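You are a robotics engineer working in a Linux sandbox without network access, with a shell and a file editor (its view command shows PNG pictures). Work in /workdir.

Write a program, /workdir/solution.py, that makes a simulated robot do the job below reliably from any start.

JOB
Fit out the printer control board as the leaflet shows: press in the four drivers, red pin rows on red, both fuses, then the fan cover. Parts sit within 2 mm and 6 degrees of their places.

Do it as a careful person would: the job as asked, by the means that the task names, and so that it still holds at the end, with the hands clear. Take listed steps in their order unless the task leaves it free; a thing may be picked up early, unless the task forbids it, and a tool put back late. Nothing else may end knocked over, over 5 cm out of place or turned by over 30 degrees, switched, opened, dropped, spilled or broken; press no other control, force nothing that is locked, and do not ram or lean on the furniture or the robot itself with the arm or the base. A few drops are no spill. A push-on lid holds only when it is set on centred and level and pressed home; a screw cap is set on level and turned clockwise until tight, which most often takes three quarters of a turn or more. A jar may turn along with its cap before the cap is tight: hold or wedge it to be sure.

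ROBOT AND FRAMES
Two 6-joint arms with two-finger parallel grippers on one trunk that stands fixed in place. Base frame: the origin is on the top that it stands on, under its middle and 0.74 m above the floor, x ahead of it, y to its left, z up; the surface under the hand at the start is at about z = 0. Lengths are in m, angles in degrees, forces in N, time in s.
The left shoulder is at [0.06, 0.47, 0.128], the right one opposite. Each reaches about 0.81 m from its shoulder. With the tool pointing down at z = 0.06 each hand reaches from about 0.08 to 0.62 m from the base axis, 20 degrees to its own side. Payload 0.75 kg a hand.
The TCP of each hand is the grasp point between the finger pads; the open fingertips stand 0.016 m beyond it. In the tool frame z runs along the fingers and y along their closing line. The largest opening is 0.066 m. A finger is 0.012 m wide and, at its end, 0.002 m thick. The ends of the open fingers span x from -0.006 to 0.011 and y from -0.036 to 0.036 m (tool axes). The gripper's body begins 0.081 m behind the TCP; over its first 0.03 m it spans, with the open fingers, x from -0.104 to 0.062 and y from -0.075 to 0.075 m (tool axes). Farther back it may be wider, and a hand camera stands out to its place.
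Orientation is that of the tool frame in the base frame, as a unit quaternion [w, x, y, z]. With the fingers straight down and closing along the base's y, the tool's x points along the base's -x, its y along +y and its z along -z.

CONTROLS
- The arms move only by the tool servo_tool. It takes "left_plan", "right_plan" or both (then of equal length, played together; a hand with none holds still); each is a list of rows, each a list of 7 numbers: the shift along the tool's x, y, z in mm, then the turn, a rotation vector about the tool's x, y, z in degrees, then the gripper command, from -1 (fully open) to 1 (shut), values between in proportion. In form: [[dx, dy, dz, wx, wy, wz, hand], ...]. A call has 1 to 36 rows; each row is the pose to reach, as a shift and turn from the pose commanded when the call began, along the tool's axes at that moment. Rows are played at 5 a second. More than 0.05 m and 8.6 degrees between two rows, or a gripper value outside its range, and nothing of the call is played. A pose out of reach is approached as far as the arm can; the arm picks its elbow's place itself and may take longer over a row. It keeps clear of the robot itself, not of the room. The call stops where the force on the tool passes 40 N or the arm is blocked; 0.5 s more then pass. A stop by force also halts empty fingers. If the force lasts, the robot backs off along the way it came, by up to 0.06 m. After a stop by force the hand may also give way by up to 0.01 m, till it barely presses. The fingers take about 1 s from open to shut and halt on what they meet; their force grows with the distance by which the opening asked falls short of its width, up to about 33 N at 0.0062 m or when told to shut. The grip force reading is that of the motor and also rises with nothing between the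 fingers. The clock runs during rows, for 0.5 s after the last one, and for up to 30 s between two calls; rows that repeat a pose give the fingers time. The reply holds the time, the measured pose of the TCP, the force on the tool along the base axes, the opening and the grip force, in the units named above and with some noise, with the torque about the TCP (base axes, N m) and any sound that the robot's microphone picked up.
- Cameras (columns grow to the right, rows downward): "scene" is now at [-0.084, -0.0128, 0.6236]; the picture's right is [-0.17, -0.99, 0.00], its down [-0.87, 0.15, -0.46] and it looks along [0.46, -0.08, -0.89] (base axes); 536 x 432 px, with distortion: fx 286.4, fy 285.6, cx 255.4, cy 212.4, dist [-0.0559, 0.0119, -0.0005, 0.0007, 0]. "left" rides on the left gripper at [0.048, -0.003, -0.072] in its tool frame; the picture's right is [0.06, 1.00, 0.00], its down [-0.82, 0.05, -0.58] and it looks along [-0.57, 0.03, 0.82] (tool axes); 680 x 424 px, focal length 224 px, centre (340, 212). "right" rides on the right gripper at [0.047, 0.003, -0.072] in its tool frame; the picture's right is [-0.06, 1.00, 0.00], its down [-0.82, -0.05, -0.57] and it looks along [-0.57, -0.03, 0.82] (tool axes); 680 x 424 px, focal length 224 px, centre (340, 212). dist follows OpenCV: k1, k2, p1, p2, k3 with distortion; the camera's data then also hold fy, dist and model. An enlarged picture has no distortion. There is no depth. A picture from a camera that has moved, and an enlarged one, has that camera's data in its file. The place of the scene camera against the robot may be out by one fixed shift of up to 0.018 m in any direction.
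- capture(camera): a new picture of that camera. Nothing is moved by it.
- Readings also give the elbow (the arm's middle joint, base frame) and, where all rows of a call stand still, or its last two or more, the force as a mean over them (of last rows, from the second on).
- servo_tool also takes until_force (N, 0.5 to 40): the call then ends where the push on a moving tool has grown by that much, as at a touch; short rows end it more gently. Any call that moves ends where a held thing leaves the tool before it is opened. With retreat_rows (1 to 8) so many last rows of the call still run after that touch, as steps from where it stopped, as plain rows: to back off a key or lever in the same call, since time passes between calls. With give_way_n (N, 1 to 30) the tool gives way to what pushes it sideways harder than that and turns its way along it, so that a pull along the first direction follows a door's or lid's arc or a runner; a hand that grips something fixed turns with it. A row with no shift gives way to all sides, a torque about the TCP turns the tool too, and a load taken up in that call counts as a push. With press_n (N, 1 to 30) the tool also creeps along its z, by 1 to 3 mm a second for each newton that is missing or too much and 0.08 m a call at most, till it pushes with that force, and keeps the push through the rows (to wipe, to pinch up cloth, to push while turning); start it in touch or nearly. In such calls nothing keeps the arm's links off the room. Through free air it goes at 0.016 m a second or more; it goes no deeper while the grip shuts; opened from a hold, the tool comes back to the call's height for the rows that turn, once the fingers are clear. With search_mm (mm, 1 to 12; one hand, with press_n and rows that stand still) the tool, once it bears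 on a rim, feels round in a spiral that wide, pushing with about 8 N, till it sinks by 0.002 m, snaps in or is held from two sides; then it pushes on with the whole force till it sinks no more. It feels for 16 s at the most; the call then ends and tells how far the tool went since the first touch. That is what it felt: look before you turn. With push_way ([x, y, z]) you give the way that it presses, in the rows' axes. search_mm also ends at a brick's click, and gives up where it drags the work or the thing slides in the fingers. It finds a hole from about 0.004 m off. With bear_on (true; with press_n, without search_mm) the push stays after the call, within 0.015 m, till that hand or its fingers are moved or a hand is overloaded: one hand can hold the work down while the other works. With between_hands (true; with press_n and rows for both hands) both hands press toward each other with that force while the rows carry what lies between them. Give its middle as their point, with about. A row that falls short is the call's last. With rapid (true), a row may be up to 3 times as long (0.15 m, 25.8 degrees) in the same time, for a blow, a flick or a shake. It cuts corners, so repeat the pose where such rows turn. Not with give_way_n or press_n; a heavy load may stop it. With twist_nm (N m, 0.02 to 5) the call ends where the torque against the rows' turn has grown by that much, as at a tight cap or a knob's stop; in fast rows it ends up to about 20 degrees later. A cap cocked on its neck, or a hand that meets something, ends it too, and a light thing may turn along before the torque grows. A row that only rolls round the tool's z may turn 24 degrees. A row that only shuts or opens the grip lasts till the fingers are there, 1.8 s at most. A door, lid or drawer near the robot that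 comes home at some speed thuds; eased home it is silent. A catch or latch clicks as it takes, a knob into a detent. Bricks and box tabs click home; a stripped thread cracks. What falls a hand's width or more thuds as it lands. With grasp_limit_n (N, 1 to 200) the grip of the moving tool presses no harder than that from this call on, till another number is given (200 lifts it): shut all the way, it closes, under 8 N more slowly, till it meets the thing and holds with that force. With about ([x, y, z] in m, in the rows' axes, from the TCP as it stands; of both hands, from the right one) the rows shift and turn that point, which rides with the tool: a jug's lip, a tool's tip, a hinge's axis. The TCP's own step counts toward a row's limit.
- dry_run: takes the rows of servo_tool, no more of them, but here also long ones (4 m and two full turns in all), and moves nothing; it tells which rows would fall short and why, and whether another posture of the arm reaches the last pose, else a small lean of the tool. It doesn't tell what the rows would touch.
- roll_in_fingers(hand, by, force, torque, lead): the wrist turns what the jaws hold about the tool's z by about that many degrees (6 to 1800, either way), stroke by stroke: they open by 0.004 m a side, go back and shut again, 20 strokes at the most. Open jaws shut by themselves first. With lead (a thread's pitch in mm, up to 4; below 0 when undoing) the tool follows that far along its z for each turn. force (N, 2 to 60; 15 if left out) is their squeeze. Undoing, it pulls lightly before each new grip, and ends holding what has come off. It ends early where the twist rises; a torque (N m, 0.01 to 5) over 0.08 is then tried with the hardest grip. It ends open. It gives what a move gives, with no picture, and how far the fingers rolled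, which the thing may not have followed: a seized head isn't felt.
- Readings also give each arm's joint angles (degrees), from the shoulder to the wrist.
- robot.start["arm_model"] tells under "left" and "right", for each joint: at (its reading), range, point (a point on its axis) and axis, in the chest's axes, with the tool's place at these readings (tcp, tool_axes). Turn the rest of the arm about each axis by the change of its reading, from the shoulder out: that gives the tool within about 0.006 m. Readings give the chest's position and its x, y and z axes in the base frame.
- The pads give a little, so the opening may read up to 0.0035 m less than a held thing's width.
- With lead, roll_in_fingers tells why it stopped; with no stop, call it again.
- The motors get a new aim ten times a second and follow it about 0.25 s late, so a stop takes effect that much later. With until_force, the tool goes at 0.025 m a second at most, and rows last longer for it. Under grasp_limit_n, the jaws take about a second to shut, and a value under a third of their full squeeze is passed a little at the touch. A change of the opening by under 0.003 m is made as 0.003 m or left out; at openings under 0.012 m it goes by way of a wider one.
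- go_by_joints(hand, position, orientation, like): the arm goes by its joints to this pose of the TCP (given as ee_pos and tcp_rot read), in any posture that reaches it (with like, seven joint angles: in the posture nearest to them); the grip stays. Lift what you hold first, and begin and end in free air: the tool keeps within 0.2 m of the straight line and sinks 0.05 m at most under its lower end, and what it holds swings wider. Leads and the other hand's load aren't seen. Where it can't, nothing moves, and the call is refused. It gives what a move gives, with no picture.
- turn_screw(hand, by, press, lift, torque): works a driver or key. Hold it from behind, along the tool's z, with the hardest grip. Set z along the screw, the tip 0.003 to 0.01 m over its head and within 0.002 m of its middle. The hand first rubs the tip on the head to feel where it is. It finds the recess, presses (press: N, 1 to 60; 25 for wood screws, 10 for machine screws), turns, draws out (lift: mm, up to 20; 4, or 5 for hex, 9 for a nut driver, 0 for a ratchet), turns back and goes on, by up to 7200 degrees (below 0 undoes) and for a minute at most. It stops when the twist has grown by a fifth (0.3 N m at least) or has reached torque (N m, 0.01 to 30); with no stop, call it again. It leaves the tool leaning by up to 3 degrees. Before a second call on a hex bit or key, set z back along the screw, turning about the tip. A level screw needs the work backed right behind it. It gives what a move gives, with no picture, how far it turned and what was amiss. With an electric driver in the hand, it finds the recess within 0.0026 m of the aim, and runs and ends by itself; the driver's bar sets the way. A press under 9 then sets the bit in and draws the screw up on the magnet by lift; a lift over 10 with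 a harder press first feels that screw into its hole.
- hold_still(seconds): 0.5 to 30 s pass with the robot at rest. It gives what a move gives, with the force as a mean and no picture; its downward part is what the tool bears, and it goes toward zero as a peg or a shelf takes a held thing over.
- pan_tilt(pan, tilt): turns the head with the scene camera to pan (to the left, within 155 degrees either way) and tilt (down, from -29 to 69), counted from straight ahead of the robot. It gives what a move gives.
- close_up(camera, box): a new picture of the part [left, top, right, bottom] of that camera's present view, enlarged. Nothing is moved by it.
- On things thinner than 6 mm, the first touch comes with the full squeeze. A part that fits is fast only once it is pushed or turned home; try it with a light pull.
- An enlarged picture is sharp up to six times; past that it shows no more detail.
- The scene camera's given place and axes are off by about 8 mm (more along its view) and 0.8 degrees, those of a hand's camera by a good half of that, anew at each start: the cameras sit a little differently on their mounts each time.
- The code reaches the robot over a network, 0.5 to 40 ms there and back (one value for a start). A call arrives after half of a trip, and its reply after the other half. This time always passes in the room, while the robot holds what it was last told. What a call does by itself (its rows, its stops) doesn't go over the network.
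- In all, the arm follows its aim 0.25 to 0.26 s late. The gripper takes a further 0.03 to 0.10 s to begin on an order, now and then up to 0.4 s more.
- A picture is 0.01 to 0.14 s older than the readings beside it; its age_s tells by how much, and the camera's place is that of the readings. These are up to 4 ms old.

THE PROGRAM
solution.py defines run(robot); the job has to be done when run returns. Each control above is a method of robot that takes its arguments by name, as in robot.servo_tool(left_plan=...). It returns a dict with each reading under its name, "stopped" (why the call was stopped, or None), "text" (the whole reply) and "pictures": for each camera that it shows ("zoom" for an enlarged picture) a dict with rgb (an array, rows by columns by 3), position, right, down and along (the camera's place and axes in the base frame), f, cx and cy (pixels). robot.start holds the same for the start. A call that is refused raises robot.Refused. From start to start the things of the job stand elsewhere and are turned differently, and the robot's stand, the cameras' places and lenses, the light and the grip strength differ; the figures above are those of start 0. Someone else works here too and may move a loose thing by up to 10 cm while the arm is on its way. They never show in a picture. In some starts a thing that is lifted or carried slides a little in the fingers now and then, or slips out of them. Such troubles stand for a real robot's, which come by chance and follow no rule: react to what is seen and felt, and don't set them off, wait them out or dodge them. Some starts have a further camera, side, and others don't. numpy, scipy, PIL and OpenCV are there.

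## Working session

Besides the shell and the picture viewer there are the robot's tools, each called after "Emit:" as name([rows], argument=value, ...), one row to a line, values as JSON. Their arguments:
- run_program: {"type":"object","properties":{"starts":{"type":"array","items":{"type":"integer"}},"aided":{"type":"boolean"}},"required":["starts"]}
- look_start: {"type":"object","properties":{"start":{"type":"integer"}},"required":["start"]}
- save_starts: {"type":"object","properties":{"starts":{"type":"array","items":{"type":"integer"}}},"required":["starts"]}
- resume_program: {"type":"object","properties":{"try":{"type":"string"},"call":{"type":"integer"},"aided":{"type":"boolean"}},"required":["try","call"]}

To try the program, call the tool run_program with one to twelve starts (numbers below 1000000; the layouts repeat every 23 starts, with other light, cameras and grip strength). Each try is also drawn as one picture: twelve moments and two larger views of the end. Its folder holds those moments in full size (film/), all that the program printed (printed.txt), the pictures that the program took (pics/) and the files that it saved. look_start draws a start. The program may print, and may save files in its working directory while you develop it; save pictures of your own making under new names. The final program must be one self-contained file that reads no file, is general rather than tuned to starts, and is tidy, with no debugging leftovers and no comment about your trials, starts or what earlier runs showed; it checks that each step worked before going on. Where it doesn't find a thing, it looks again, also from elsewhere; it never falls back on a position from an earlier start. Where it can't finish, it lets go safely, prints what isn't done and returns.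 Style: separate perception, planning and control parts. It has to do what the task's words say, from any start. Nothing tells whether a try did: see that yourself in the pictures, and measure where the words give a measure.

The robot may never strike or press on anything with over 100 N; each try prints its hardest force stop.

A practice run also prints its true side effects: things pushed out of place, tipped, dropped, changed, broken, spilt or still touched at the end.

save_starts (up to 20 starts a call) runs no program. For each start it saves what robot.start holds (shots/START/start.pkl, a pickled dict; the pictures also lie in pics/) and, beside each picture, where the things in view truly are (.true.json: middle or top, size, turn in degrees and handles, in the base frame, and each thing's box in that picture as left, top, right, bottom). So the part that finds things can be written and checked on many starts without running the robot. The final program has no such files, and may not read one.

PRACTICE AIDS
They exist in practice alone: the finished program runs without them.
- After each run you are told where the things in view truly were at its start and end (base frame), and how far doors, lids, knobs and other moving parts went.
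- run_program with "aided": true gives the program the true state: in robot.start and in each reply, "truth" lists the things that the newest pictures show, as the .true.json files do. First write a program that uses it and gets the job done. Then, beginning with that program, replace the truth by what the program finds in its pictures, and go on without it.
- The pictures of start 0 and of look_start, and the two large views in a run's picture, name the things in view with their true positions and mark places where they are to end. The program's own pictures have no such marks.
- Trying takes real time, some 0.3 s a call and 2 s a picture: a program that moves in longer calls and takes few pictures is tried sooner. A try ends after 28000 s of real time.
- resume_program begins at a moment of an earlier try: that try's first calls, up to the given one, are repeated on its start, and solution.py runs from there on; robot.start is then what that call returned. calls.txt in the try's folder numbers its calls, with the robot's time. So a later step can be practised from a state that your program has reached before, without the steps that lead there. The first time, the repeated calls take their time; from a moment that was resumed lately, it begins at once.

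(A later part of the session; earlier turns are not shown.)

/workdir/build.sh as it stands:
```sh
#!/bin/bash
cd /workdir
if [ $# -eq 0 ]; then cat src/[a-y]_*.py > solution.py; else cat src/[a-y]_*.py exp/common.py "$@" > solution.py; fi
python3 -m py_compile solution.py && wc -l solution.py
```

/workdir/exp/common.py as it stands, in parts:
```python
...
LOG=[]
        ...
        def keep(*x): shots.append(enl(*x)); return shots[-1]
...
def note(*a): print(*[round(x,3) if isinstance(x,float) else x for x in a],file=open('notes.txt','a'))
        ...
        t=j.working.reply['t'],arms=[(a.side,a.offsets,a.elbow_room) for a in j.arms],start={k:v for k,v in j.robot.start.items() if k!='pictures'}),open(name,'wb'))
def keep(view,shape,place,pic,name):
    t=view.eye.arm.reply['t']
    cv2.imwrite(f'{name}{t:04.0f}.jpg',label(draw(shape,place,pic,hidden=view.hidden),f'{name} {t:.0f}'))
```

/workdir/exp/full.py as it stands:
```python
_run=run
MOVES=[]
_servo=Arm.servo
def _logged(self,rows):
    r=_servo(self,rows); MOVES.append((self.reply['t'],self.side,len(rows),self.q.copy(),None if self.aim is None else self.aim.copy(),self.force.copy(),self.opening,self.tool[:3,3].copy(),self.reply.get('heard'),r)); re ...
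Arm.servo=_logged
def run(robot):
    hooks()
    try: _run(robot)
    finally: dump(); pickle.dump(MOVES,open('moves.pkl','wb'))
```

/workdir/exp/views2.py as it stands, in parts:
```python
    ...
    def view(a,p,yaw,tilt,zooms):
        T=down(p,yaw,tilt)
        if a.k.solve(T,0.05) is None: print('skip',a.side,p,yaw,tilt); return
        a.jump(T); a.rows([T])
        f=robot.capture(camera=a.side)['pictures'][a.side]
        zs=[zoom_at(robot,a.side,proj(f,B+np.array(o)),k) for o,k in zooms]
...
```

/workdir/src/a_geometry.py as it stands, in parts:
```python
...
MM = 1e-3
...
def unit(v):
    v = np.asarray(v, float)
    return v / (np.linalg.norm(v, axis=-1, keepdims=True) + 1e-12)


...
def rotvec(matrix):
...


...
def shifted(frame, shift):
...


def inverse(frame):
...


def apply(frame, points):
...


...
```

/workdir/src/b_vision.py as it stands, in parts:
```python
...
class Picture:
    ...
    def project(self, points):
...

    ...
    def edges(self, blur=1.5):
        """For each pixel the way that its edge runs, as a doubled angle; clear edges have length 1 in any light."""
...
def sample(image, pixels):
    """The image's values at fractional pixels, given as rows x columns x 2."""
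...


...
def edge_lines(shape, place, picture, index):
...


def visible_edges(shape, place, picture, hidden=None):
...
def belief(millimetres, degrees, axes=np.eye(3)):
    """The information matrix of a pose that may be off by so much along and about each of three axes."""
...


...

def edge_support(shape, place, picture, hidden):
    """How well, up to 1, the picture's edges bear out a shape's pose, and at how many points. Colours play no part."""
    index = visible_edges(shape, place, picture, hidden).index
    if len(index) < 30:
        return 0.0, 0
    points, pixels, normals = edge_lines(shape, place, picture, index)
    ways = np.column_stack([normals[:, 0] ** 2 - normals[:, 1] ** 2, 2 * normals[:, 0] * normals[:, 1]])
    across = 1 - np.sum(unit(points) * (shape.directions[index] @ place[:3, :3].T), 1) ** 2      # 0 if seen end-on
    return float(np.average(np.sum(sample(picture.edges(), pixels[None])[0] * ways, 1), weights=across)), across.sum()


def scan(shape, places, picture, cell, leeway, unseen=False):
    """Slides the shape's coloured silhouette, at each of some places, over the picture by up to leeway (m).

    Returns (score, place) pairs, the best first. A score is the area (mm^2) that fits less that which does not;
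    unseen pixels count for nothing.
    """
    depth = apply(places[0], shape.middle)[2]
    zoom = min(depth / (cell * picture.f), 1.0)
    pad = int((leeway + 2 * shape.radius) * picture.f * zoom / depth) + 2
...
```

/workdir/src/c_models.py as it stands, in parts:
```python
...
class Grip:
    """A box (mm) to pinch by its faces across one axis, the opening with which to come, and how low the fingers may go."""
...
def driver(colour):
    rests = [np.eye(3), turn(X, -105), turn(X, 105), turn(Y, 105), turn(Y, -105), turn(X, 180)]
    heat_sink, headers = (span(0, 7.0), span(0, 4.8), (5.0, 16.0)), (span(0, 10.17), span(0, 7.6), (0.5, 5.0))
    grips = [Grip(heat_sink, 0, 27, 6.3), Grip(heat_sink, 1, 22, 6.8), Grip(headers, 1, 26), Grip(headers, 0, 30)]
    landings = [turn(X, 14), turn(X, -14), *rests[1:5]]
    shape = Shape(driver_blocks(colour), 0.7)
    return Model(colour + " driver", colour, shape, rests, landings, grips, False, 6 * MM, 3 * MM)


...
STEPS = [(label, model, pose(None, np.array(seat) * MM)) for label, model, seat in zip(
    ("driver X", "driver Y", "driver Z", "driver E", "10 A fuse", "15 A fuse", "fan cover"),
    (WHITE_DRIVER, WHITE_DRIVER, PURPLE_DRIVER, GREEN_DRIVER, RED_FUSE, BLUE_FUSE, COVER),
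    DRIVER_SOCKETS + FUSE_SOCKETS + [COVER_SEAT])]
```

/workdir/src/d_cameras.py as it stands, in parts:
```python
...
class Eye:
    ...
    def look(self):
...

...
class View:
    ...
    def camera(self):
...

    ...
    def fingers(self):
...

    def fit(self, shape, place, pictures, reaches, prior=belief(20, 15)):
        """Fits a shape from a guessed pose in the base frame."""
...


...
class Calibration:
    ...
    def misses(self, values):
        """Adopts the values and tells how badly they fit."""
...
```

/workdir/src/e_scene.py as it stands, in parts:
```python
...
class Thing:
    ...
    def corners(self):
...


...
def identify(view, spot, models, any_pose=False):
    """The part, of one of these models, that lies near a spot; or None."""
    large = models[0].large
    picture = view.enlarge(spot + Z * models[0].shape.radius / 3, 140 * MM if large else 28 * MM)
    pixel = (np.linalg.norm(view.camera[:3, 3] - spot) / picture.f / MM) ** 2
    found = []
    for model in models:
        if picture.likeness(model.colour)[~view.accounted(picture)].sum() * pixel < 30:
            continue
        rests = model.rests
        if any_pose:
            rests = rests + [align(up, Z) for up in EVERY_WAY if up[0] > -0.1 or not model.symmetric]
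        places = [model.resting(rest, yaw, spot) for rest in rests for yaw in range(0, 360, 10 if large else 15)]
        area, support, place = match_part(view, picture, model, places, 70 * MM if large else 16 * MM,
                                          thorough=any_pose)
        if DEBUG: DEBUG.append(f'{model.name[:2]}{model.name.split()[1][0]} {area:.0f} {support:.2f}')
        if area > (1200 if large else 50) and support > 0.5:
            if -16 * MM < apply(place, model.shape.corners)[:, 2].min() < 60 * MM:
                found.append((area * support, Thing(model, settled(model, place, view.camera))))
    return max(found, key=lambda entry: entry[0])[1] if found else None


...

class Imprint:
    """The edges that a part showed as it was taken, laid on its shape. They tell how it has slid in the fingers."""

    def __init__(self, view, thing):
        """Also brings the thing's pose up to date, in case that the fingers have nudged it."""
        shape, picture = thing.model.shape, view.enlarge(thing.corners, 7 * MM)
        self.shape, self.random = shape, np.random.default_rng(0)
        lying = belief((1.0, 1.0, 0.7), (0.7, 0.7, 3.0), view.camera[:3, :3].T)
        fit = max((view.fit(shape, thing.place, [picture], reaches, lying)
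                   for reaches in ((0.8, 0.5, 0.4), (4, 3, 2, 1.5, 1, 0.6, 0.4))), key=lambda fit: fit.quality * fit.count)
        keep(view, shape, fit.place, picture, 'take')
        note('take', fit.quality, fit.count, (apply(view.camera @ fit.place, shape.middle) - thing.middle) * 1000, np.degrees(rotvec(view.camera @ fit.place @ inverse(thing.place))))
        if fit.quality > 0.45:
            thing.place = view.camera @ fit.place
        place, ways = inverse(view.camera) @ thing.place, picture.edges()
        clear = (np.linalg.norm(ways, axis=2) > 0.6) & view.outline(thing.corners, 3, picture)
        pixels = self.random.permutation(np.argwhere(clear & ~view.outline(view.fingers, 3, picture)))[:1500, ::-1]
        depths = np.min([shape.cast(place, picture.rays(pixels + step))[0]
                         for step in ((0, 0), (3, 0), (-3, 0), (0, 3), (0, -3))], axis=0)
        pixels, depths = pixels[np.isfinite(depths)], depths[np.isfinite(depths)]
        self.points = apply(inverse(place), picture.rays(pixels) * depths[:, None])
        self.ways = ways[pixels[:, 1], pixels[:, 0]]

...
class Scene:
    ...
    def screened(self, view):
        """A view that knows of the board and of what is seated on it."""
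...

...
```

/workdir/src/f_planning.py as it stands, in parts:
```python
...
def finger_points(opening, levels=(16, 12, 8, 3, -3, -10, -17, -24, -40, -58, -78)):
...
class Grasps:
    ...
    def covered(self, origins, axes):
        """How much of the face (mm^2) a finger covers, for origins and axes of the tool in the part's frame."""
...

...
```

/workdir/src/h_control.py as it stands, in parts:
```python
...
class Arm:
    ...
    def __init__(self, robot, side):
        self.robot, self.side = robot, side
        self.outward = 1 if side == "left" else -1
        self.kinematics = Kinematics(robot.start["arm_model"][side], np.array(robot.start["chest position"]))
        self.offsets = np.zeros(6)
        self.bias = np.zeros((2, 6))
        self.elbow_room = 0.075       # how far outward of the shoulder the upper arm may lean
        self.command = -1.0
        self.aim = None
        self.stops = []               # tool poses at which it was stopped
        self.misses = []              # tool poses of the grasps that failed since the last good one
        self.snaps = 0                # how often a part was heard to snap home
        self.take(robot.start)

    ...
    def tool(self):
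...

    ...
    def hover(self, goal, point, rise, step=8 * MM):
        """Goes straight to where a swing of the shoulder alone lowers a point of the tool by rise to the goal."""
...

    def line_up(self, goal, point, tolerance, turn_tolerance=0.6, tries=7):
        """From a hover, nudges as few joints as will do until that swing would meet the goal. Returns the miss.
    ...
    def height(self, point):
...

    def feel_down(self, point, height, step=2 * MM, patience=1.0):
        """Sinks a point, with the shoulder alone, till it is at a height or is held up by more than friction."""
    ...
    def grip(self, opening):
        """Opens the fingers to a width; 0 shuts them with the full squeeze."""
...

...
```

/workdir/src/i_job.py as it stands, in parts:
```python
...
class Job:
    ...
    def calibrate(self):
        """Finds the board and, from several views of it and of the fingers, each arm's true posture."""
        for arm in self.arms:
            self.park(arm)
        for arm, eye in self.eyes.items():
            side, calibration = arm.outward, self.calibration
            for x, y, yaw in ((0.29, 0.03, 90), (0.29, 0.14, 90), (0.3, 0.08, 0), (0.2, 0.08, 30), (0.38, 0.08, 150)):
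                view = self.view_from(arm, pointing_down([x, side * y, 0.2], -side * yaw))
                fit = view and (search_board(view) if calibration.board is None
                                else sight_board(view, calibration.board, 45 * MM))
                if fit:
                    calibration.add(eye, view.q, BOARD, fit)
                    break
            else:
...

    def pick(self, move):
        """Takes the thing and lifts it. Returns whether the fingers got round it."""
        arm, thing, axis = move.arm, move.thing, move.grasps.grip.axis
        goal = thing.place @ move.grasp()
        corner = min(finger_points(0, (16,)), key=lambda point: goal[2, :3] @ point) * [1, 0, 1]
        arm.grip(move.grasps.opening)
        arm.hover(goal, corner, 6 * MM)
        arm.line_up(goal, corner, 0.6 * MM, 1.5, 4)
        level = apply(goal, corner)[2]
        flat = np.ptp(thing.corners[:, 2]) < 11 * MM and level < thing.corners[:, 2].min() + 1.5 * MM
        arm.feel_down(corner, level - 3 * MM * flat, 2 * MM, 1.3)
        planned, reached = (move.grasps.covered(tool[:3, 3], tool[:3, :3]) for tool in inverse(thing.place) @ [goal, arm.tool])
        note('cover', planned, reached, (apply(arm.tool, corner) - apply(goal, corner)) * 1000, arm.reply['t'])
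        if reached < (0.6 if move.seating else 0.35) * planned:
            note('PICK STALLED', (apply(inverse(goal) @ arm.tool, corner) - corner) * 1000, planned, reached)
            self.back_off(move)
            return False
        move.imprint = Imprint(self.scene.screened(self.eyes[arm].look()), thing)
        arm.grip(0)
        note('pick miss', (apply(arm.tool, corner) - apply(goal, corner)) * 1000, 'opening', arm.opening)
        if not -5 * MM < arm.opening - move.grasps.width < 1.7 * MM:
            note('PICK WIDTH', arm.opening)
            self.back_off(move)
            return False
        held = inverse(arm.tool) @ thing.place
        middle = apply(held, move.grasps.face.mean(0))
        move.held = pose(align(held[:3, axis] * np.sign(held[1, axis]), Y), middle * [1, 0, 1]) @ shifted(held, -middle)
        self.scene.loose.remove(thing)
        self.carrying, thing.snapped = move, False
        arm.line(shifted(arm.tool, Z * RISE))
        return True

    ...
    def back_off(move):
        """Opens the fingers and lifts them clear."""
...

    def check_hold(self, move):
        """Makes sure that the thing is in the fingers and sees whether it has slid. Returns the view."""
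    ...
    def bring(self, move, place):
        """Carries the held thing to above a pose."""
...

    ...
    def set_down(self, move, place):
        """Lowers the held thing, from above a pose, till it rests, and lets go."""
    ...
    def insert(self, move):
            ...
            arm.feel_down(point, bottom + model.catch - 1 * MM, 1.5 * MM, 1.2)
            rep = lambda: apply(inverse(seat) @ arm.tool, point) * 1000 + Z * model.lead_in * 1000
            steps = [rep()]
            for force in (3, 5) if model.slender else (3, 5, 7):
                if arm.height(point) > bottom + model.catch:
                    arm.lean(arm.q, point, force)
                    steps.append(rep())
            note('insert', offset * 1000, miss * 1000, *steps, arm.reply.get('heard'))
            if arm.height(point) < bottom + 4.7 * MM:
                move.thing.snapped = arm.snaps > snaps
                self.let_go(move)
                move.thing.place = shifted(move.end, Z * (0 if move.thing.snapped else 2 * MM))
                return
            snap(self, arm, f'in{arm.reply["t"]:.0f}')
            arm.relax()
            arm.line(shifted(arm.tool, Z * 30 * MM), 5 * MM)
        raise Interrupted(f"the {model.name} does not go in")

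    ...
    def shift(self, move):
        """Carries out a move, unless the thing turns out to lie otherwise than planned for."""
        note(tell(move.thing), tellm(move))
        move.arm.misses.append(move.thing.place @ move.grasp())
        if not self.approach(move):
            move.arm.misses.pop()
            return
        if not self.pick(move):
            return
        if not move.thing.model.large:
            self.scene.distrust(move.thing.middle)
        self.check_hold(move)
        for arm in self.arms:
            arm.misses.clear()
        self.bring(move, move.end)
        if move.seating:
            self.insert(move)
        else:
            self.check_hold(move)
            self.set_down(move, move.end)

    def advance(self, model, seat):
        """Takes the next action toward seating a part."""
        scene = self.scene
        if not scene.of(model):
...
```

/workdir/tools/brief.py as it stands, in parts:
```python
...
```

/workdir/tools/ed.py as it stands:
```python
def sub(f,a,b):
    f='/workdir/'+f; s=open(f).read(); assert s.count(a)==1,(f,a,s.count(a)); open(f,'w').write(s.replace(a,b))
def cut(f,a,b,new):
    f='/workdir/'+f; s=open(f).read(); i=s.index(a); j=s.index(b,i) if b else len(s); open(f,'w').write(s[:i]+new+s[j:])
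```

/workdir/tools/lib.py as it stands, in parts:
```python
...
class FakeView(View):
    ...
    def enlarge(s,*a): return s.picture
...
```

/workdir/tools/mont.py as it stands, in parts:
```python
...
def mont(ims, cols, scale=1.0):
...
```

```bash
cd /workdir; python3 tools/brief.py 042 | cut -c1-230; grep -n "^insert\|^stands\|TROUBLE\|reF.* cost\|^press" runs/042_start11/notes.txt | sed -n '/reF/,$p' | cut -c1-170 | head -42
```

```text
== 042_start1 picks 16 inserts 7 presses 9 done 7 1122.3 doubts 1
== 042_start11 picks 19 inserts 29 presses 9 done 7 1822.4 doubts 1
   158 TROUBLE 829.9 the red fuse does not go in | reF(418,-215,2.2;-16,87) right grip0 tilt 55->-32 to SEAT cost 3.74 | insert [ 0. 
   197 TROUBLE 1013.5 the red fuse does not go in | reF(414,-215,2.2;-14,87) right grip0 tilt 55->-32 to SEAT cost 3.74 | insert [ 0. 
   236 TROUBLE 1218.2 the red fuse does not go in | reF(409,-216,2.2;-12,87) right grip0 tilt 55->-32 to SEAT cost 3.74 | insert [ 0. 
   260 TROUBLE 1377.8 the red fuse is not where it was | reF(403,-219,2.2;167,87) right grip0 tilt 55->-32 to SEAT cost 3.74 | insert [1.2 
== 042_start13 picks 19 inserts 10 presses 10 done 7 1484.6 doubts 5
   163 TROUBLE 951.7 the red fuse is not where it was | reF(260,-382,2.2;99,87) right grip0 tilt -43->44 to SEAT cost 2.95 | insert [0. 0
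   227 TROUBLE 1318.4 the fan cover is not where it was | faC(402,24,44.5;-105,84) left grip0 tilt 52->-32 to faC(150,80,29.0;20,0) cost 2.81 | faC(402,24,4
== 042_start18 picks 15 inserts 7 presses 9 done 7 1093.6 doubts 1
   16 PICK WIDTH 0.019 | whD(331,-380,11.0;-0,0) right grip0 tilt 12->12 to SEAT cost 1.11 | pick miss [ 
== 042_start5 picks 13 inserts 8 presses 9 done 7 1128.6 doubts 0
   14 TROUBLE 208.8 the right arm stopped: stopped in row 1 (right hand): the force on the tool passed its limit at 40 N (the readings a | whD(290,-340,11.0;-0,0) right grip0 tilt 12->12 to SEAT cost 1.11 | take 0.702 4
122:reF(418,-215,2.2;-16,87) right grip0 tilt 55->-32 to SEAT cost 3.74
132:insert [0. 0. 0.] 0.298 [ 0.07 -0.39  8.8 ] [ 0.14 -0.41  8.82] [ 0.25 -0.41  8.74] None
137:insert [0. 0. 0.] 0.182 [-0.66 -1.45  8.91] [-0.65 -1.54  8.91] [-0.68 -1.41  8.74] None
142:insert [1.2 0.  0. ] 0.788 [1.26 0.02 8.25] [1.35 0.1  7.96] [1.35 0.01 6.61] None
147:insert [-1.2  0.   0. ] 0.225 [-1.53 -0.69  8.62] [-1.53 -0.7   8.62] [-1.43 -0.62  8.66] None
152:insert [0. 1. 0.] 0.952 [1.09 0.36 7.92] [1.14 0.37 7.17] [1.34 0.2  5.5 ] None
157:insert [ 0. -1.  0.] 0.368 [-0.05 -1.01  7.01] [-0.12 -0.79  6.78] [ 0.09 -1.11  5.18] None
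158:TROUBLE 829.9 the red fuse does not go in
161:reF(414,-215,2.2;-14,87) right grip0 tilt 55->-32 to SEAT cost 3.74
171:insert [0. 0. 0.] 0.105 [-0.4  -0.23  8.47] [-0.39 -0.25  8.45] [-0.31 -0.4   8.41] None
176:insert [0. 0. 0.] 0.237 [-0.56 -1.34  8.03] [-0.54 -1.33  8.03] [-0.43 -1.43  7.97] None
181:insert [1.2 0.  0. ] 0.729 [ 1.72 -0.27  7.87] [ 1.79 -0.11  7.28] [ 2.08 -0.15  5.75] None
186:insert [-1.2  0.   0. ] 0.292 [-1.48 -0.05  8.19] [-1.5  -0.14  8.11] [-1.39 -0.07  8.12] None
191:insert [0. 1. 0.] 0.185 [-0.76  0.3   7.82] [-0.76  0.3   7.82] [-0.71  0.35  7.78] None
196:insert [ 0. -1.  0.] 0.172 [ 0.34 -1.16  6.42] [ 0.46 -1.05  6.18] [ 0.53 -0.97  5.66] None
197:TROUBLE 1013.5 the red fuse does not go in
200:reF(409,-216,2.2;-12,87) right grip0 tilt 55->-32 to SEAT cost 3.74
210:insert [0. 0. 0.] 0.528 [-1.02 -0.82  8.78] [-1.03 -0.77  8.76] [-1.   -0.61  8.57] None
215:insert [0. 0. 0.] 0.347 [-0.21 -0.99  8.65] [-0.3  -1.08  8.65] [-0.14 -0.96  8.5 ] None
220:insert [1.2 0.  0. ] 0.203 [ 0.73 -0.55  8.5 ] [ 0.75 -0.58  8.49] [ 0.83 -0.6   8.43] None
225:insert [-1.2  0.   0. ] 0.101 [-1.99 -0.74  8.27] [-1.99 -0.81  8.27] [-1.94 -0.79  8.23] None
230:insert [0. 1. 0.] 0.224 [0.85 0.47 7.55] [0.97 0.51 7.24] [1.   0.57 7.01] None
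235:insert [ 0. -1.  0.] 0.098 [-1.03  0.03  6.05] [-0.93  0.01  5.83] [-0.91  0.02  5.35] None
236:TROUBLE 1218.2 the red fuse does not go in
239:reF(403,-219,2.2;167,87) right grip0 tilt 55->-32 to SEAT cost 3.74
249:insert [0. 0. 0.] 0.257 [0.58 0.62 8.82] [0.53 0.66 8.73] [0.4  0.61 8.66] None
254:insert [0. 0. 0.] 0.109 [ 0.8  -0.63  8.65] [ 0.85 -0.67  8.49] [ 0.7  -0.71  8.36] None
259:insert [1.2 0.  0. ] 0.324 [ 1.65 -0.42  2.89] None
260:TROUBLE 1377.8 the red fuse is not where it was
263:reF(286,66,12.1;-174,85) left grip0 tilt 3->1 to reF(200,210,2.2;0,87) cost 4.39
271:reF(201,208,2.2;-0,87) left grip0 tilt -43->44 to SEAT cost 2.95
281:insert [0. 0. 0.] 0.239 [ 0.34 -0.61  4.84] [ 0.46 -0.53  4.18] None
283:stands [-0.17  0.19  3.97] [-1.3   0.03  1.89]
284:press [272.41  66.36  26.78] [-0.44 -1.52 -1.71 -3.92 -5.12] 19 True 0.004 [-0.51 -0.17 -5.12]
286:stands [-0.76 -0.18  1.91] [-1.94  0.05 -0.07]
287:press [271.05  66.01  31.23] [-0.19 -0.54 -0.62 -0.62] 16 True 0.0 [-0.16 -0.24 -0.62]
290:stands [-0.47 -0.18  0.97] [-0.7  -0.6  -0.17]
302:insert [0. 0. 0.] 0.229 [-1.    0.01  5.83] [-0.97  0.03  5.42] [-2.69 -0.18  3.34] None
304:stands [-0.4   0.13  2.73] [-0.52 -5.83 -1.43]
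305:press [271.78  26.08  24.13] [-0.42 -3.62 -4.41 -4.8 ] 16 True 0.003 [-0.28  0.24 -4.8 ]
307:stands [-1.26  0.24  2.34] [ 0.59 -7.49  0.57]
308:press [272.01  25.41  32.74] [-0.3  -0.82 -0.92 -1.84] 16 True 0.0 [ 0.96  0.33 -1.84]
```

```bash
cd /workdir && cat > tools/ins.py <<'EOF'
import sys,glob,re
import numpy as np
kind=sys.argv[1]
for run in sys.argv[2:]:
  for d in sorted(glob.glob(f'/workdir/runs/{run}*')):
    try: L=open(d+'/notes.txt').read().splitlines()
    except: continue
    for i,l in enumerate(L):
        if 'to SEAT' in l and l[2]==kind:
            ins=[];take=''
            for m in L[i+1:]:
                if ' cost ' in m or m.startswith('DONE'): break
                v=[np.array(x.split(),float) for x in re.findall(r'\[([^\]]*)\]',m)] if m.startswith(('insert','take','stands')) else None
                if m.startswith('take'): take=f'take dz {v[0][2]:.1f}'
                if m.startswith('insert'): ins.append(f'({v[1][0]:.1f},{v[1][1]:.1f},{v[1][2]:.1f}>{v[-1][2]:.1f})')
                if m.startswith('stands'): ins.append(f'stands {v[0][2]:.1f}'); break
            if ins: w=l.split(); print(d.split('/')[-1].replace('_start','/'),w[0][:2],w[1][0],w[4],take,' '.join(ins[:3]+ins[3:][-1:]))
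EOF
python3 tools/ins.py F 036 039 040 041 042 | sort -k4,4
```

```text
036/8 bl r -31->56 take dz -0.2 (-0.5,0.1,4.6>2.8) stands 2.7
040/3 bl l -31->56 take dz -0.2 (0.5,-0.1,7.0>3.1) stands 2.7
039/0 re r -35->52 take dz 0.2 (0.4,0.1,5.3>4.1) stands 3.0
042/1 bl r -35->52 take dz -0.3 (0.6,0.6,7.0>3.1) stands 2.6
042/5 re r -35->52 take dz -0.5 (-0.3,0.2,6.0>3.1) stands 1.7
036/12 re r -39->48 take dz -0.2 (-1.3,0.3,5.7>4.0) stands 4.1
039/1 re r -42->40 take dz -0.1 (0.8,-0.4,5.6>5.1) (0.2,-0.1,5.7>5.5) (2.5,-0.9,3.2>3.2)
036/12 bl r -43->44 take dz -0.4 (0.4,0.3,4.8>4.2) stands 3.4
036/2 bl r -43->44 take dz -0.0 (-0.6,0.1,6.1>3.6) stands 1.2
036/2 re r -43->44 take dz -0.4 (1.0,-0.1,6.1>3.6) stands 1.6
036/4 bl r -43->44 take dz -0.4 (-0.7,0.6,8.3>4.1) stands 3.3
036/4 bl r -43->44 take dz -0.5 (-0.8,-1.5,6.7>4.7)
036/4 re l -43->44 take dz -0.2 (-0.8,-0.1,5.4>4.2) stands 3.1
036/8 re r -43->44 take dz 0.1 (-0.1,0.2,4.4>4.0) stands 2.9
039/0 bl l -43->44 take dz -0.2 (-0.1,-0.0,5.1>3.5) stands 2.8
039/10 bl r -43->44 take dz -0.4 (-0.4,-0.8,6.2>3.8) stands 3.7
039/2 bl r -43->44 take dz -0.2 (-0.5,0.2,5.4>4.0) stands 2.4
039/2 re r -43->44 take dz -0.3 (-0.3,0.1,6.0>3.5) stands 2.3
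039/7 bl r -43->44 take dz 0.4 (0.9,-0.1,7.0>3.1) stands 2.3
039/7 re r -43->44 take dz 0.2 (0.9,-0.1,5.6>2.8) stands 3.0
040/3 re r -43->44 take dz -0.5 (0.6,-0.1,5.6>3.7) stands 3.4
041/11 re r -43->44 take dz -0.2 (2.0,-0.2,5.8>4.0) stands 1.8
042/1 re r -43->44 take dz -0.2 (-0.3,0.1,5.2>4.3) stands 3.3
042/11 bl r -43->44 take dz -0.3 (-1.0,0.0,5.8>3.3) stands 2.7
042/11 re l -43->44 take dz -0.4 (0.3,-0.6,4.8>4.2) stands 4.0
042/13 bl l -43->44 take dz -0.1 (-0.3,-0.4,8.5>3.7) stands 2.8
042/13 re r -43->44 take dz -0.0 (0.7,-0.1,6.0>3.4)
042/13 re r -43->44 take dz -0.2 (0.5,-0.2,4.5>3.8) stands 3.2
042/13 re r -43->44 take dz -0.3 (0.9,-0.2,5.3>3.0) stands 1.8
042/18 bl r -43->44 take dz -0.2 (0.2,0.1,5.0>4.1) stands 2.8
042/18 re l -43->44 take dz -0.2 (0.3,0.0,5.2>4.2) stands 3.2
042/5 bl r -43->44 take dz -0.1 (0.1,-0.0,4.7>4.0) stands 3.1
039/10 re l 55->-32 take dz -0.9 (0.7,0.6,6.0>3.3) stands 3.5
042/11 re r 55->-32 take dz -0.0 (-0.4,-0.2,8.5>8.4) (-0.6,-1.3,8.0>8.0) (1.7,-0.3,7.9>5.8) (0.3,-1.2,6.4>5.7)
042/11 re r 55->-32 take dz -0.0 (-1.0,-0.8,8.8>8.6) (-0.2,-1.0,8.7>8.5) (0.7,-0.6,8.5>8.4) (-1.0,0.0,6.0>5.3)
042/11 re r 55->-32 take dz -0.0 (0.1,-0.4,8.8>8.7) (-0.7,-1.4,8.9>8.7) (1.3,0.0,8.2>6.6) (-0.1,-1.0,7.0>5.2)
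042/11 re r 55->-32 take dz 0.0 (0.6,0.6,8.8>8.7) (0.8,-0.6,8.7>8.4) (1.6,-0.4,2.9>2.9)
```

```bash
cd /workdir && ls runs/042_start11/ | grep "^in" | head -8 | tr '\n' ' '; sed -n 122,137p runs/042_start11/notes.txt | cut -c1-150; python3 - <<'EOF'
exec(open('/workdir/tools/lib.py').read())
import re
d='/workdir/runs/042_start11/'
f=sorted(glob.glob(d+'in*.png'),key=lambda s:int(re.findall(r'in(\d+)',s)[-1]))
tk=[x for x in sorted(glob.glob(d+'take*.jpg')) if 640<int(x[-8:-4])<760]
st=[x for x in sorted(glob.glob(d+'seat*.jpg')) if 690<int(x[-8:-4])<760]
ims=[cv2.imread(x) for x in [tk[-1],st[1],f[0],f[2],f[4],f[5]]]
cv2.imwrite('v/a.png',mont(ims,3,0.75))
EOF
```

```text
in1010.png in1129.png in1146.png in1167.png in1182.png in1199.png in1215.png in1330.png reF(418,-215,2.2;-16,87) right grip0 tilt 55->-32 to SEAT cost 3.74
again 2.406 0.402
cover 14.435 18.551 [-1.61 -0.01 -2.53] 719.3
take 0.147 6 [ 0.1   0.28 -0.01] [-0.   -0.   -0.39]
pick miss [-1.58  0.01 -2.41] opening 0.018
held 0.018 0.739 [-0.01 -0.19  0.01] [-0.05 -0.08  0.3 ]
held 0.018 0.842 [ 0.12 -0.04  0.05] [-0.   -0.07  0.02]
board 0.73 483 [0.37 0.04 0.71] [0.2  0.34 0.11]
held 0.018 0.866 [-0.01  0.04  0.02] [-0.01 -0.01  0.06]
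board 0.74 471 [0.54 0.09 0.71] [0.16 0.36 0.12]
insert [0. 0. 0.] 0.298 [ 0.07 -0.39  8.8 ] [ 0.14 -0.41  8.82] [ 0.25 -0.41  8.74] None
held 0.018 0.856 [ 0.02  0.02 -0.02] [ 0.    0.02 -0.08]
board 0.73 481 [ 0.56 -0.06  0.61] [0.18 0.33 0.1 ]
held 0.018 0.887 [ 0.01 -0.01 -0.01] [-0.01 -0.   -0.01]
board 0.74 480 [ 0.45 -0.05  0.61] [0.14 0.37 0.12]
insert [0. 0. 0.] 0.182 [-0.66 -1.45  8.91] [-0.65 -1.54  8.91] [-0.68 -1.41  8.74] None
```

View /workdir/v/a.png

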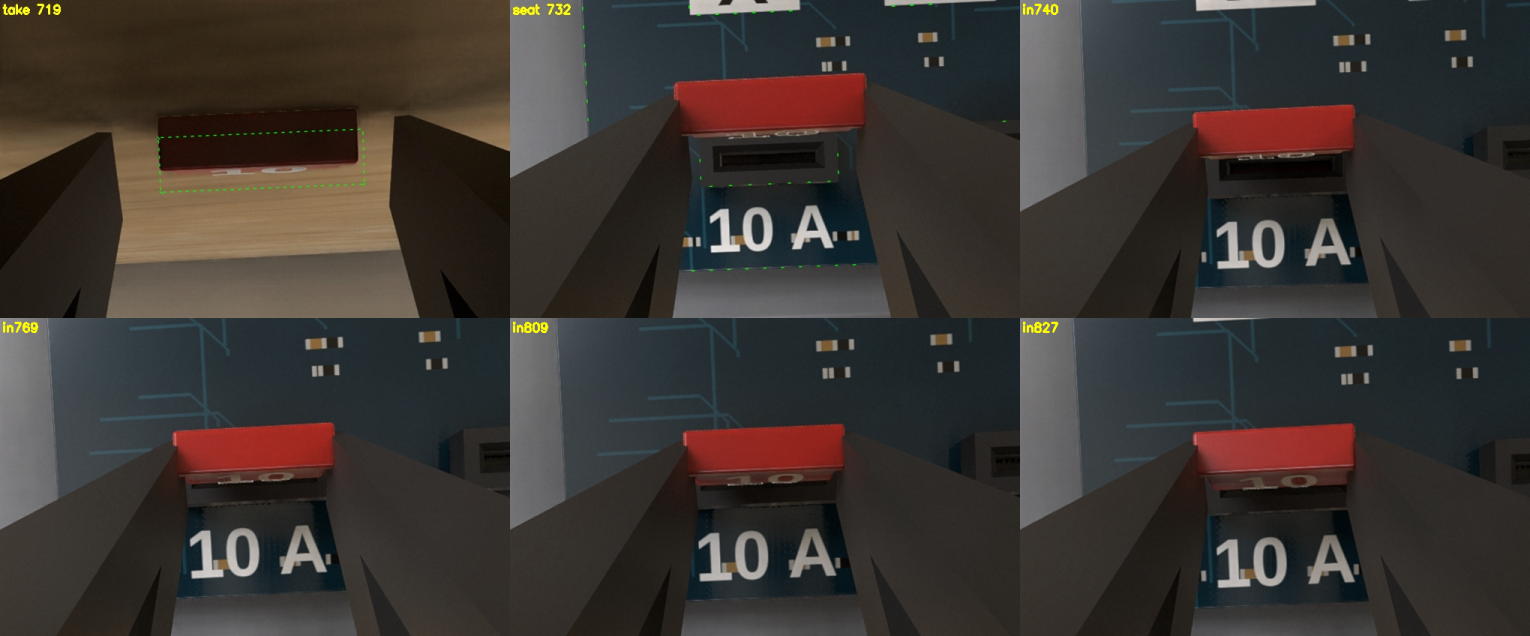

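```bash
cd /workdir && for r in runs/036* runs/039* runs/04*; do awk -v r=${r#runs/} '/ cost /{m=$1" "$3" "$5" "$7} /^take/{n++; if($2<0.6) print r, substr(m,1,3), substr(m,index(m," ")), $2, $3}' $r/notes.txt | cut -c1-70; done; sed -n '/    def edges/,/^class\|^def\|^@/p' src/b_vision.py; sed -n 155,163p runs/042_start13/notes.txt | cut -c1-160; sed -n 224,228p runs/042_start13/notes.txt | cut -c1-160; sed -n 9,16p runs/042_start18/notes.txt | cut -c1-160; sed -n 8,14p runs/042_start5/notes.txt | cut -c1-160
```

```text
036_start10 reF  grip1 1->1 reF(120,-160,2.2;-120,87) 0.519 106
036_start10 reF  grip1 1->1 reF(120,-160,2.2;-120,87) 0.526 108
036_start10 reF  grip1 1->1 reF(120,-160,2.2;-120,87) 0.534 110
036_start10 reF  grip1 1->1 reF(120,-160,2.2;-120,87) 0.546 110
036_start10 reF  grip1 1->1 reF(120,-160,2.2;-120,87) 0.519 108
036_start10 reF  grip1 1->1 reF(120,-160,2.2;-120,87) 0.56 110
036_start10 reF  grip1 1->1 reF(120,-160,2.2;-120,87) 0.534 110
036_start10 reF  grip1 1->1 reF(120,-160,2.2;-120,87) 0.517 105
036_start10 reF  grip1 1->1 reF(120,-160,2.2;-120,87) 0.542 110
036_start10 reF  grip1 1->1 reF(120,-160,2.2;-120,87) 0.524 107
036_start10 reF  grip1 1->1 reF(120,-160,2.2;-120,87) 0.531 108
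036_start10 reF  grip1 1->1 reF(120,-160,2.2;-120,87) 0.526 107
036_start10 reF  grip1 1->1 reF(120,-160,2.2;-120,87) 0.528 107
036_start10 reF  grip1 1->1 reF(120,-160,2.2;-120,87) 0.531 105
036_start10 reF  grip1 1->1 reF(120,-160,2.2;-120,87) 0.525 108
036_start10 reF  grip1 1->1 reF(120,-160,2.2;-120,87) 0.547 109
036_start10 reF  grip1 1->1 reF(120,-160,2.2;-120,87) 0.523 107
036_start10 reF  grip1 1->1 reF(120,-160,2.2;-120,87) 0.531 109
036_start10 reF  grip1 1->1 reF(120,-160,2.2;-120,87) 0.52 107
036_start10 reF  grip1 1->1 reF(120,-160,2.2;-120,87) 0.487 103
036_start10 reF  grip1 1->1 reF(120,-160,2.2;-120,87) 0.517 109
036_start10 reF  grip1 43->53 reF(120,-210,2.2;-60,87) 0.374 68
036_start12 whD  grip0 12->12 SEAT 0.595 357
036_start12 whD  grip0 12->12 SEAT 0.596 362
036_start12 puD  grip0 12->12 SEAT 0.583 366
036_start12 reF  grip1 -39->48 SEAT 0.517 80
036_start12 blF  grip1 -43->44 SEAT 0.516 88
036_start2 blF  grip1 13->13 blF(120,-260,2.2;-40,87) 0.28 80
036_start4 reF  grip1 -43->44 SEAT 0.479 74
036_start4 blF  grip1 20->-1 blF(140,-60,2.2;40,87) 0.568 86
036_start8 faC  grip1 2->2 faC(120,100,24.0;-60,90) 0.107 26
039_start0 grD  grip0 12->12 SEAT 0.58 375
039_start0 reF  grip1 -35->52 SEAT 0.559 97
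039_start0 faC  grip1 12->12 SEAT 0.352 124
039_start1 reF  grip1 -42->40 SEAT 0.487 79
039_start10 reF  grip1 55->-32 SEAT 0.546 52
039_start10 blF  grip1 -43->44 SEAT 0.599 104
039_start10 faC  grip1 16->16 SEAT 0.552 180
039_start2 blF  grip1 13->13 blF(150,-90,2.2;-140,87) 0.304 85
039_start2 faC  grip1 2->2 faC(150,70,24.0;-160,90) 0.146 25
039_start2 faC  grip1 -50->40 SEAT 0.527 232
039_start7 whD  grip0 29->29 whD(200,-310,7.5;20,105) 0.394 216
039_start7 reF  grip1 -43->44 SEAT 0.543 97
039_start7 blF  grip1 26->-1 blF(260,-380,2.2;60,87) 0.586 107
040_start3 grD  grip0 17->-14 grD(150,-20,12.3;-20,14) 0.529 151
040_start3 blF  grip1 -43->44 SEAT 0.34 52
040_start3 faC  grip1 -34->56 faC(150,70,29.0;180,0) 0.586 250
041_start11 puD  grip1 57->-50 puD(250,220,12.3;0,14) 0.391 221
041_start11 puD  grip0 13->13 puD(240,-350,7.5;-140,105) 0.564 317
041_start11 grD  grip0 21->-14 grD(250,220,12.3;-20,14) 0.412 117
041_start11 grD  grip0 42->-26 grD(280,-380,12.3;160,14) 0.499 92
041_start11 grD  grip0 45->-46 grD(280,-380,12.3;0,14) 0.52 348
041_start11 grD  grip0 12->12 SEAT 0.474 317
041_start11 reF  grip1 55->-32 SEAT 0.147 6
041_start11 faC  grip1 -2->-2 faC(280,-380,24.0;60,90) 0.114 17
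041_start11 reF  grip1 39->39 reF(320,-260,2.2;140,87) 0.423 60
041_start11 reF  grip1 -43->44 SEAT 0.58 89
042_start1 faC  grip0 -34->56 faC(150,90,29.0;-60,0) 0.453 238
042_start1 faC  grip0 12->12 SEAT 0.318 162
042_start11 reF  grip0 55->-32 SEAT 0.147 6
042_start11 reF  grip0 55->-32 SEAT 0.139 5
042_start11 reF  grip0 55->-32 SEAT 0.171 7
042_start11 reF  grip0 55->-32 SEAT 0.159 7
042_start11 faC  grip0 -2->-2 faC(280,-380,24.0;60,90) 0.062 14
042_start11 faC  grip0 -50->40 SEAT 0.469 225
042_start13 puD  grip0 41->-50 puD(150,80,12.3;120,14) 0.322 168
042_start13 reF  grip0 -36->51 reF(260,-380,2.2;100,87) 0.53 72
042_start13 faC  grip0 2->2 faC(150,80,24.0;-160,90) 0.435 83
042_start18 faC  grip0 -34->56 faC(150,70,29.0;20,0) 0.384 160
042_start18 faC  grip0 12->12 SEAT 0.426 151
042_start5 reF  grip0 -35->52 SEAT 0.591 102
042_start5 faC  grip0 12->12 SEAT 0.595 212
    def edges(self, blur=1.5):
        """For each pixel the way that its edge runs, as a doubled angle; clear edges have length 1 in any light."""
        if blur not in self._maps:
            root = cv2.GaussianBlur(np.sqrt(self.rgb + 0.02), (0, 0), blur)
            gx, gy = (cv2.Sobel(root, -1, *order) * blur for order in ((1, 0), (0, 1)))
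            xx, xy, yy = ((a * b).sum(2) for a, b in ((gx, gx), (gx, gy), (gy, gy)))
            self._maps[blur] = np.dstack([xx - yy, 2 * xy]) / (xx + yy + 0.03)[..., None]
        return self._maps[blur]


def sample(image, pixels):
take 0.707 116 [-0.52 -0.04 -0.03] [0.07 0.01 0.16]
pick miss [-0.15  0.07 -0.2 ] opening 0.018
held 0.018 0.957 [-0.12 -0.27 -0.01] [-0.04 -0.07 -0.16]
held 0.018 0.73 [ 0.02 -0.02 -0.11] [ 0.01  0.2  -0.1 ]
board 0.62 509 [-0.26 -0.61 -0.24] [-0.04 -0.15 -0.01]
held 0.018 0.772 [-0.02  0.02  0.06] [-0.04  0.39  0.17]
board 0.55 318 [-0.38 -0.56 -0.72] [-0.15 -0.24 -0.02]
insert [0. 0. 0.] 0.326 [ 0.7  -0.13  6.04] [0.63 0.05 5.41] [ 2.18 -0.01  3.41] None
TROUBLE 951.7 the red fuse is not where it was
stands [-0.82 -0.05  1.24] [-0.67 -0.07 -0.07]
DONE blue fuse 1306.9
faC(402,24,44.5;-105,84) left grip0 tilt 52->-32 to faC(150,80,29.0;20,0) cost 2.81
TROUBLE 1318.4 the fan cover is not where it was
doubt [423.34  22.02   0.  ]
held 0.013 0.912 [-0.03  0.06  0.15] [ 0.03  0.11 -0.01]
down [ 0.86  0.05 -0.43]
whD(331,-380,11.0;-0,0) right grip0 tilt 12->12 to SEAT cost 1.11
again 3.148 0.082
cover 80.502 88.456 [ 0.15 -0.43 -1.09] 222.2
take 0.746 442 [ 0.05 -0.53  0.42] [-0.3  -0.25  0.03]
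pick miss [ 0.01 -1.05 -0.78] opening 0.019
PICK WIDTH 0.019
held 0.013 0.933 [-0.   -0.02  0.03] [-0.07  0.12  0.04]
down [-0.11 -0.23 -0.78]
whD(290,-340,11.0;-0,0) right grip0 tilt 12->12 to SEAT cost 1.11
again 3.925 0.543
cover 80.502 86.895 [ 0.23 -0.43 -0.94] 204.8
take 0.702 412 [-0.29  0.18  0.  ] [-0.19 -0.1   0.01]
TROUBLE 208.8 the right arm stopped: stopped in row 1 (right hand): the force on the tool passed its limit at 40 N (the readings are from after the stop); the c
```

```bash
cd /workdir && cat > /tmp/e7.py <<'EOF'
exec(open('/workdir/tools/ed.py').read())
sub('src/c_models.py','Grip(heat_sink, 0, 27, 6.3), Grip(heat_sink, 1, 22, 6.8)','Grip(heat_sink, 0, 27, 7.3), Grip(heat_sink, 1, 22, 7.3)')
sub('src/e_scene.py','[:, 2].min() < 60 * MM:','[:, 2].min() < (60 if any_pose else 6) * MM:')
cut('src/b_vision.py','def edge_support(','def scan(','''def edge_supports(shape, place, picture, hidden, shifts):
    """How well, up to 1, the picture's edges bear out a shape's pose under each shift, and at how many points.

    Colours play no part.
    """
    index = visible_edges(shape, place, picture, hidden).index
    if len(index) < 30:
        return np.zeros(len(shifts)), 0
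    points, _, normals = edge_lines(shape, place, picture, index)
    ways = np.column_stack([normals[:, 0] ** 2 - normals[:, 1] ** 2, 2 * normals[:, 0] * normals[:, 1]])
    across = 1 - np.sum(unit(points) * (shape.directions[index] @ place[:3, :3].T), 1) ** 2      # 0 if seen end-on
    seen = sample(picture.edges(), picture.project(points + shifts[:, None]))
    return np.sum(seen * ways, 2) @ across / across.sum(), across.sum()


def edge_support(shape, place, picture, hidden):
    supports, count = edge_supports(shape, place, picture, hidden, np.zeros((1, 3)))
    return float(supports[0]), count


''')
cut('src/e_scene.py','class Imprint:','''        place, ways = inverse(view.camera) @ thing.place''','''def close_fit(view, picture, shape, guess):
    """The pose of a part that lies between the open fingers, near a guess; or None."""
    lying = belief((1.0, 1.0, 0.7), (0.7, 0.7, 3.0), view.camera[:3, :3].T)
    steps, local = np.linspace(-4, 4, 33) * MM, inverse(view.camera) @ guess
    shifts = np.array(list(itertools.product(steps, steps, [0])))
    aligned = view.camera @ shifted(local, shifts[edge_supports(shape, local, picture, view.hidden, shifts)[0].argmax()])
    fine, wide = (0.8, 0.5, 0.4), (4, 3, 2, 1.5, 1, 0.6, 0.4)
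    places = [view.fit(shape, start, [picture], reaches, lying).place
              for start, reaches in ((guess, fine), (guess, wide), (aligned, fine))]
    supports = [edge_support(shape, place, picture, view.hidden)[0] for place in places]
    place = view.camera @ places[np.argmax(supports)]
    keep(view, shape, places[np.argmax(supports)], picture, 'take', guess)
    note('take', max(supports), np.array(supports), (apply(place, shape.middle) - apply(guess, shape.middle)) * 1000, np.degrees(rotvec(place @ inverse(guess))))
    return place if max(supports) > 0.45 else None


class Imprint:
    """The edges that a part showed as it was taken, laid on its shape. They tell how it has slid in the fingers."""

    def __init__(self, view, picture, thing):
        shape = self.shape = thing.model.shape
        self.random = np.random.default_rng(0)
''')
J='src/i_job.py'
sub(J,'''        planned, reached = (move''','''        view = self.scene.screened(self.eyes[arm].look())
        picture = view.enlarge(thing.corners, 7 * MM)
        place = close_fit(view, picture, thing.model.shape, thing.place)
        planned, reached = (move''')
sub(J,'''        if reached < (0.6 if move.seating else 0.35) * planned:
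''','''        if reached < (0.6 if move.seating else 0.35) * planned or place is None and move.seating and not thing.model.large:
''')
sub(J,'''        move.imprint = Imprint(self.scene.screened(self.eyes[arm].look()), thing)
''','''        thing.place = thing.place if place is None else place
        move.imprint = Imprint(view, picture, thing)
''')
sub(J,'''        for arm in self.arms:
            arm.misses.clear()
        self.bring(move, move.end)
''','''        self.bring(move, move.end)
''')
sub(J,'''            self.set_down(move, move.end)

    def advance''','''            self.set_down(move, move.end)
        for arm in self.arms:
            arm.misses.clear()

    def advance''')
sub('src/h_control.py','that failed since the last good one','that failed since the last good move')
sub(J,'''            if arm.height(point) < bottom + 4.7 * MM:
                move.thing''','''            if model.slender and arm.height(point) < bottom + 4.7 * MM:
                self.check_hold(move)
                point = apply(move.held, [0, 0, -model.lead_in])
                note('after', rep(), np.degrees(rotvec(inverse(seat) @ arm.tool @ move.held)))
            if arm.height(point) < bottom + 4.7 * MM:
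                move.thing''')
sub('exp/common.py','''def keep(view,shape,place,pic,name):
    t=view.eye.arm.reply['t']
''','''def keep(view,shape,place,pic,name,guess=None):
    t=view.eye.arm.reply['t']; p=pic
    if guess is not None:
        LOG.append(dict(name='take',t=t,args=[[m.name for _,m,_ in STEPS if m.shape is shape][0],guess],kw={},camera=view.camera,mount=view.eye.mount,opening=view.eye.arm.opening,white=view.eye.white,
            jpg=cv2.imencode('.png',np.round(p.rgb*view.eye.white).astype(np.uint8))[1],f=p.f,centre=p.centre,held=[(([m.name for _,m,_ in STEPS if m.shape is s]+['board'])[0],T) for s,T in view.screens[1:]],result=view.camera@place))
''')
EOF
python3 /tmp/e7.py; sed -n '/^def sample/,/^class\|^def [a-r]/p' src/b_vision.py | head -14; sed -n '/    def project/,/    def rays/p' src/b_vision.py; sed -n '/^class Imprint/,/    def locate/p' src/e_scene.py; ./build.sh exp/full.py
```

```text
def sample(image, pixels):
    """The image's values at fractional pixels, given as rows x columns x 2."""
    pixels = pixels.astype(np.float32)
    return cv2.remap(image, pixels[..., 0], pixels[..., 1], cv2.INTER_LINEAR, borderMode=cv2.BORDER_REPLICATE)


class Shape:
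    def project(self, points):
        return points[..., :2] / np.maximum(points[..., 2:], 1e-4) * self.f + self.centre

    def rays(self, pixels):
class Imprint:
    """The edges that a part showed as it was taken, laid on its shape. They tell how it has slid in the fingers."""

    def __init__(self, view, picture, thing):
        shape = self.shape = thing.model.shape
        self.random = np.random.default_rng(0)
        place, ways = inverse(view.camera) @ thing.place, picture.edges()
        clear = (np.linalg.norm(ways, axis=2) > 0.6) & view.outline(thing.corners, 3, picture)
        pixels = self.random.permutation(np.argwhere(clear & ~view.outline(view.fingers, 3, picture)))[:1500, ::-1]
        depths = np.min([shape.cast(place, picture.rays(pixels + step))[0]
                         for step in ((0, 0), (3, 0), (-3, 0), (0, 3), (0, -3))], axis=0)
        pixels, depths = pixels[np.isfinite(depths)], depths[np.isfinite(depths)]
        self.points = apply(inverse(place), picture.rays(pixels) * depths[:, None])
        self.ways = ways[pixels[:, 1], pixels[:, 0]]

    def locate(self, view, held):
2193 solution.py
```

```bash
cd /workdir && cat > /tmp/e8.py <<'EOF'
exec(open('/workdir/tools/ed.py').read())
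J='src/i_job.py'
cut(J,'''    def pick(self, move):''','''        held = inverse(arm.tool) @ thing.place''','''    def reach_round(self, move):
        """Lowers the open fingers round the thing and sees how it lies there. Returns whether it can be pinched."""
        arm, thing, grasp = move.arm, move.thing, move.grasp()
        goal = thing.place @ grasp
        corner = min(finger_points(0, (16,)), key=lambda point: goal[2, :3] @ point) * [1, 0, 1]
        arm.grip(move.grasps.opening)
        arm.hover(goal, corner, 6 * MM)
        arm.line_up(goal, corner, 0.6 * MM, 1.5, 4)
        level = apply(goal, corner)[2]
        flat = np.ptp(thing.corners[:, 2]) < 11 * MM and level < thing.corners[:, 2].min() + 1.5 * MM
        arm.feel_down(corner, level - 3 * MM * flat, 2 * MM, 1.3)
        view = self.scene.screened(self.eyes[arm].look())
        picture = view.enlarge(thing.corners, 7 * MM)
        place = close_fit(view, picture, thing.model.shape, thing.place)
        if place is not None:
            thing.place = place
        elif move.seating and not thing.model.large:
            note('PICK UNSEEN')
            return False
        move.imprint = Imprint(view, picture, thing)
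        planned, reached = (move.grasps.covered(tool[:3, 3], tool[:3, :3]) for tool in (grasp, inverse(thing.place) @ arm.tool))
        note('cover', planned, reached, (apply(arm.tool, corner) - apply(goal, corner)) * 1000, arm.reply['t'])
        if reached < (0.6 if move.seating else 0.35) * planned: note('PICK STALLED', planned, reached)
        return reached >= (0.6 if move.seating else 0.35) * planned

    def pick(self, move):
        """Takes the thing and lifts it. Returns whether the fingers got it by the faces that they were meant to."""
        arm, thing, axis = move.arm, move.thing, move.grasps.grip.axis
        if self.reach_round(move):
            arm.grip(0)
            note('pick miss', 'opening', arm.opening)
        if not -5 * MM < arm.opening - move.grasps.width < 1.7 * MM:
            if arm.command > 0.9: note('PICK WIDTH', arm.opening)
            self.back_off(move)
            return False
''')
EOF
python3 /tmp/e8.py; ./build.sh exp/full.py
```

```text
2200 solution.py
```

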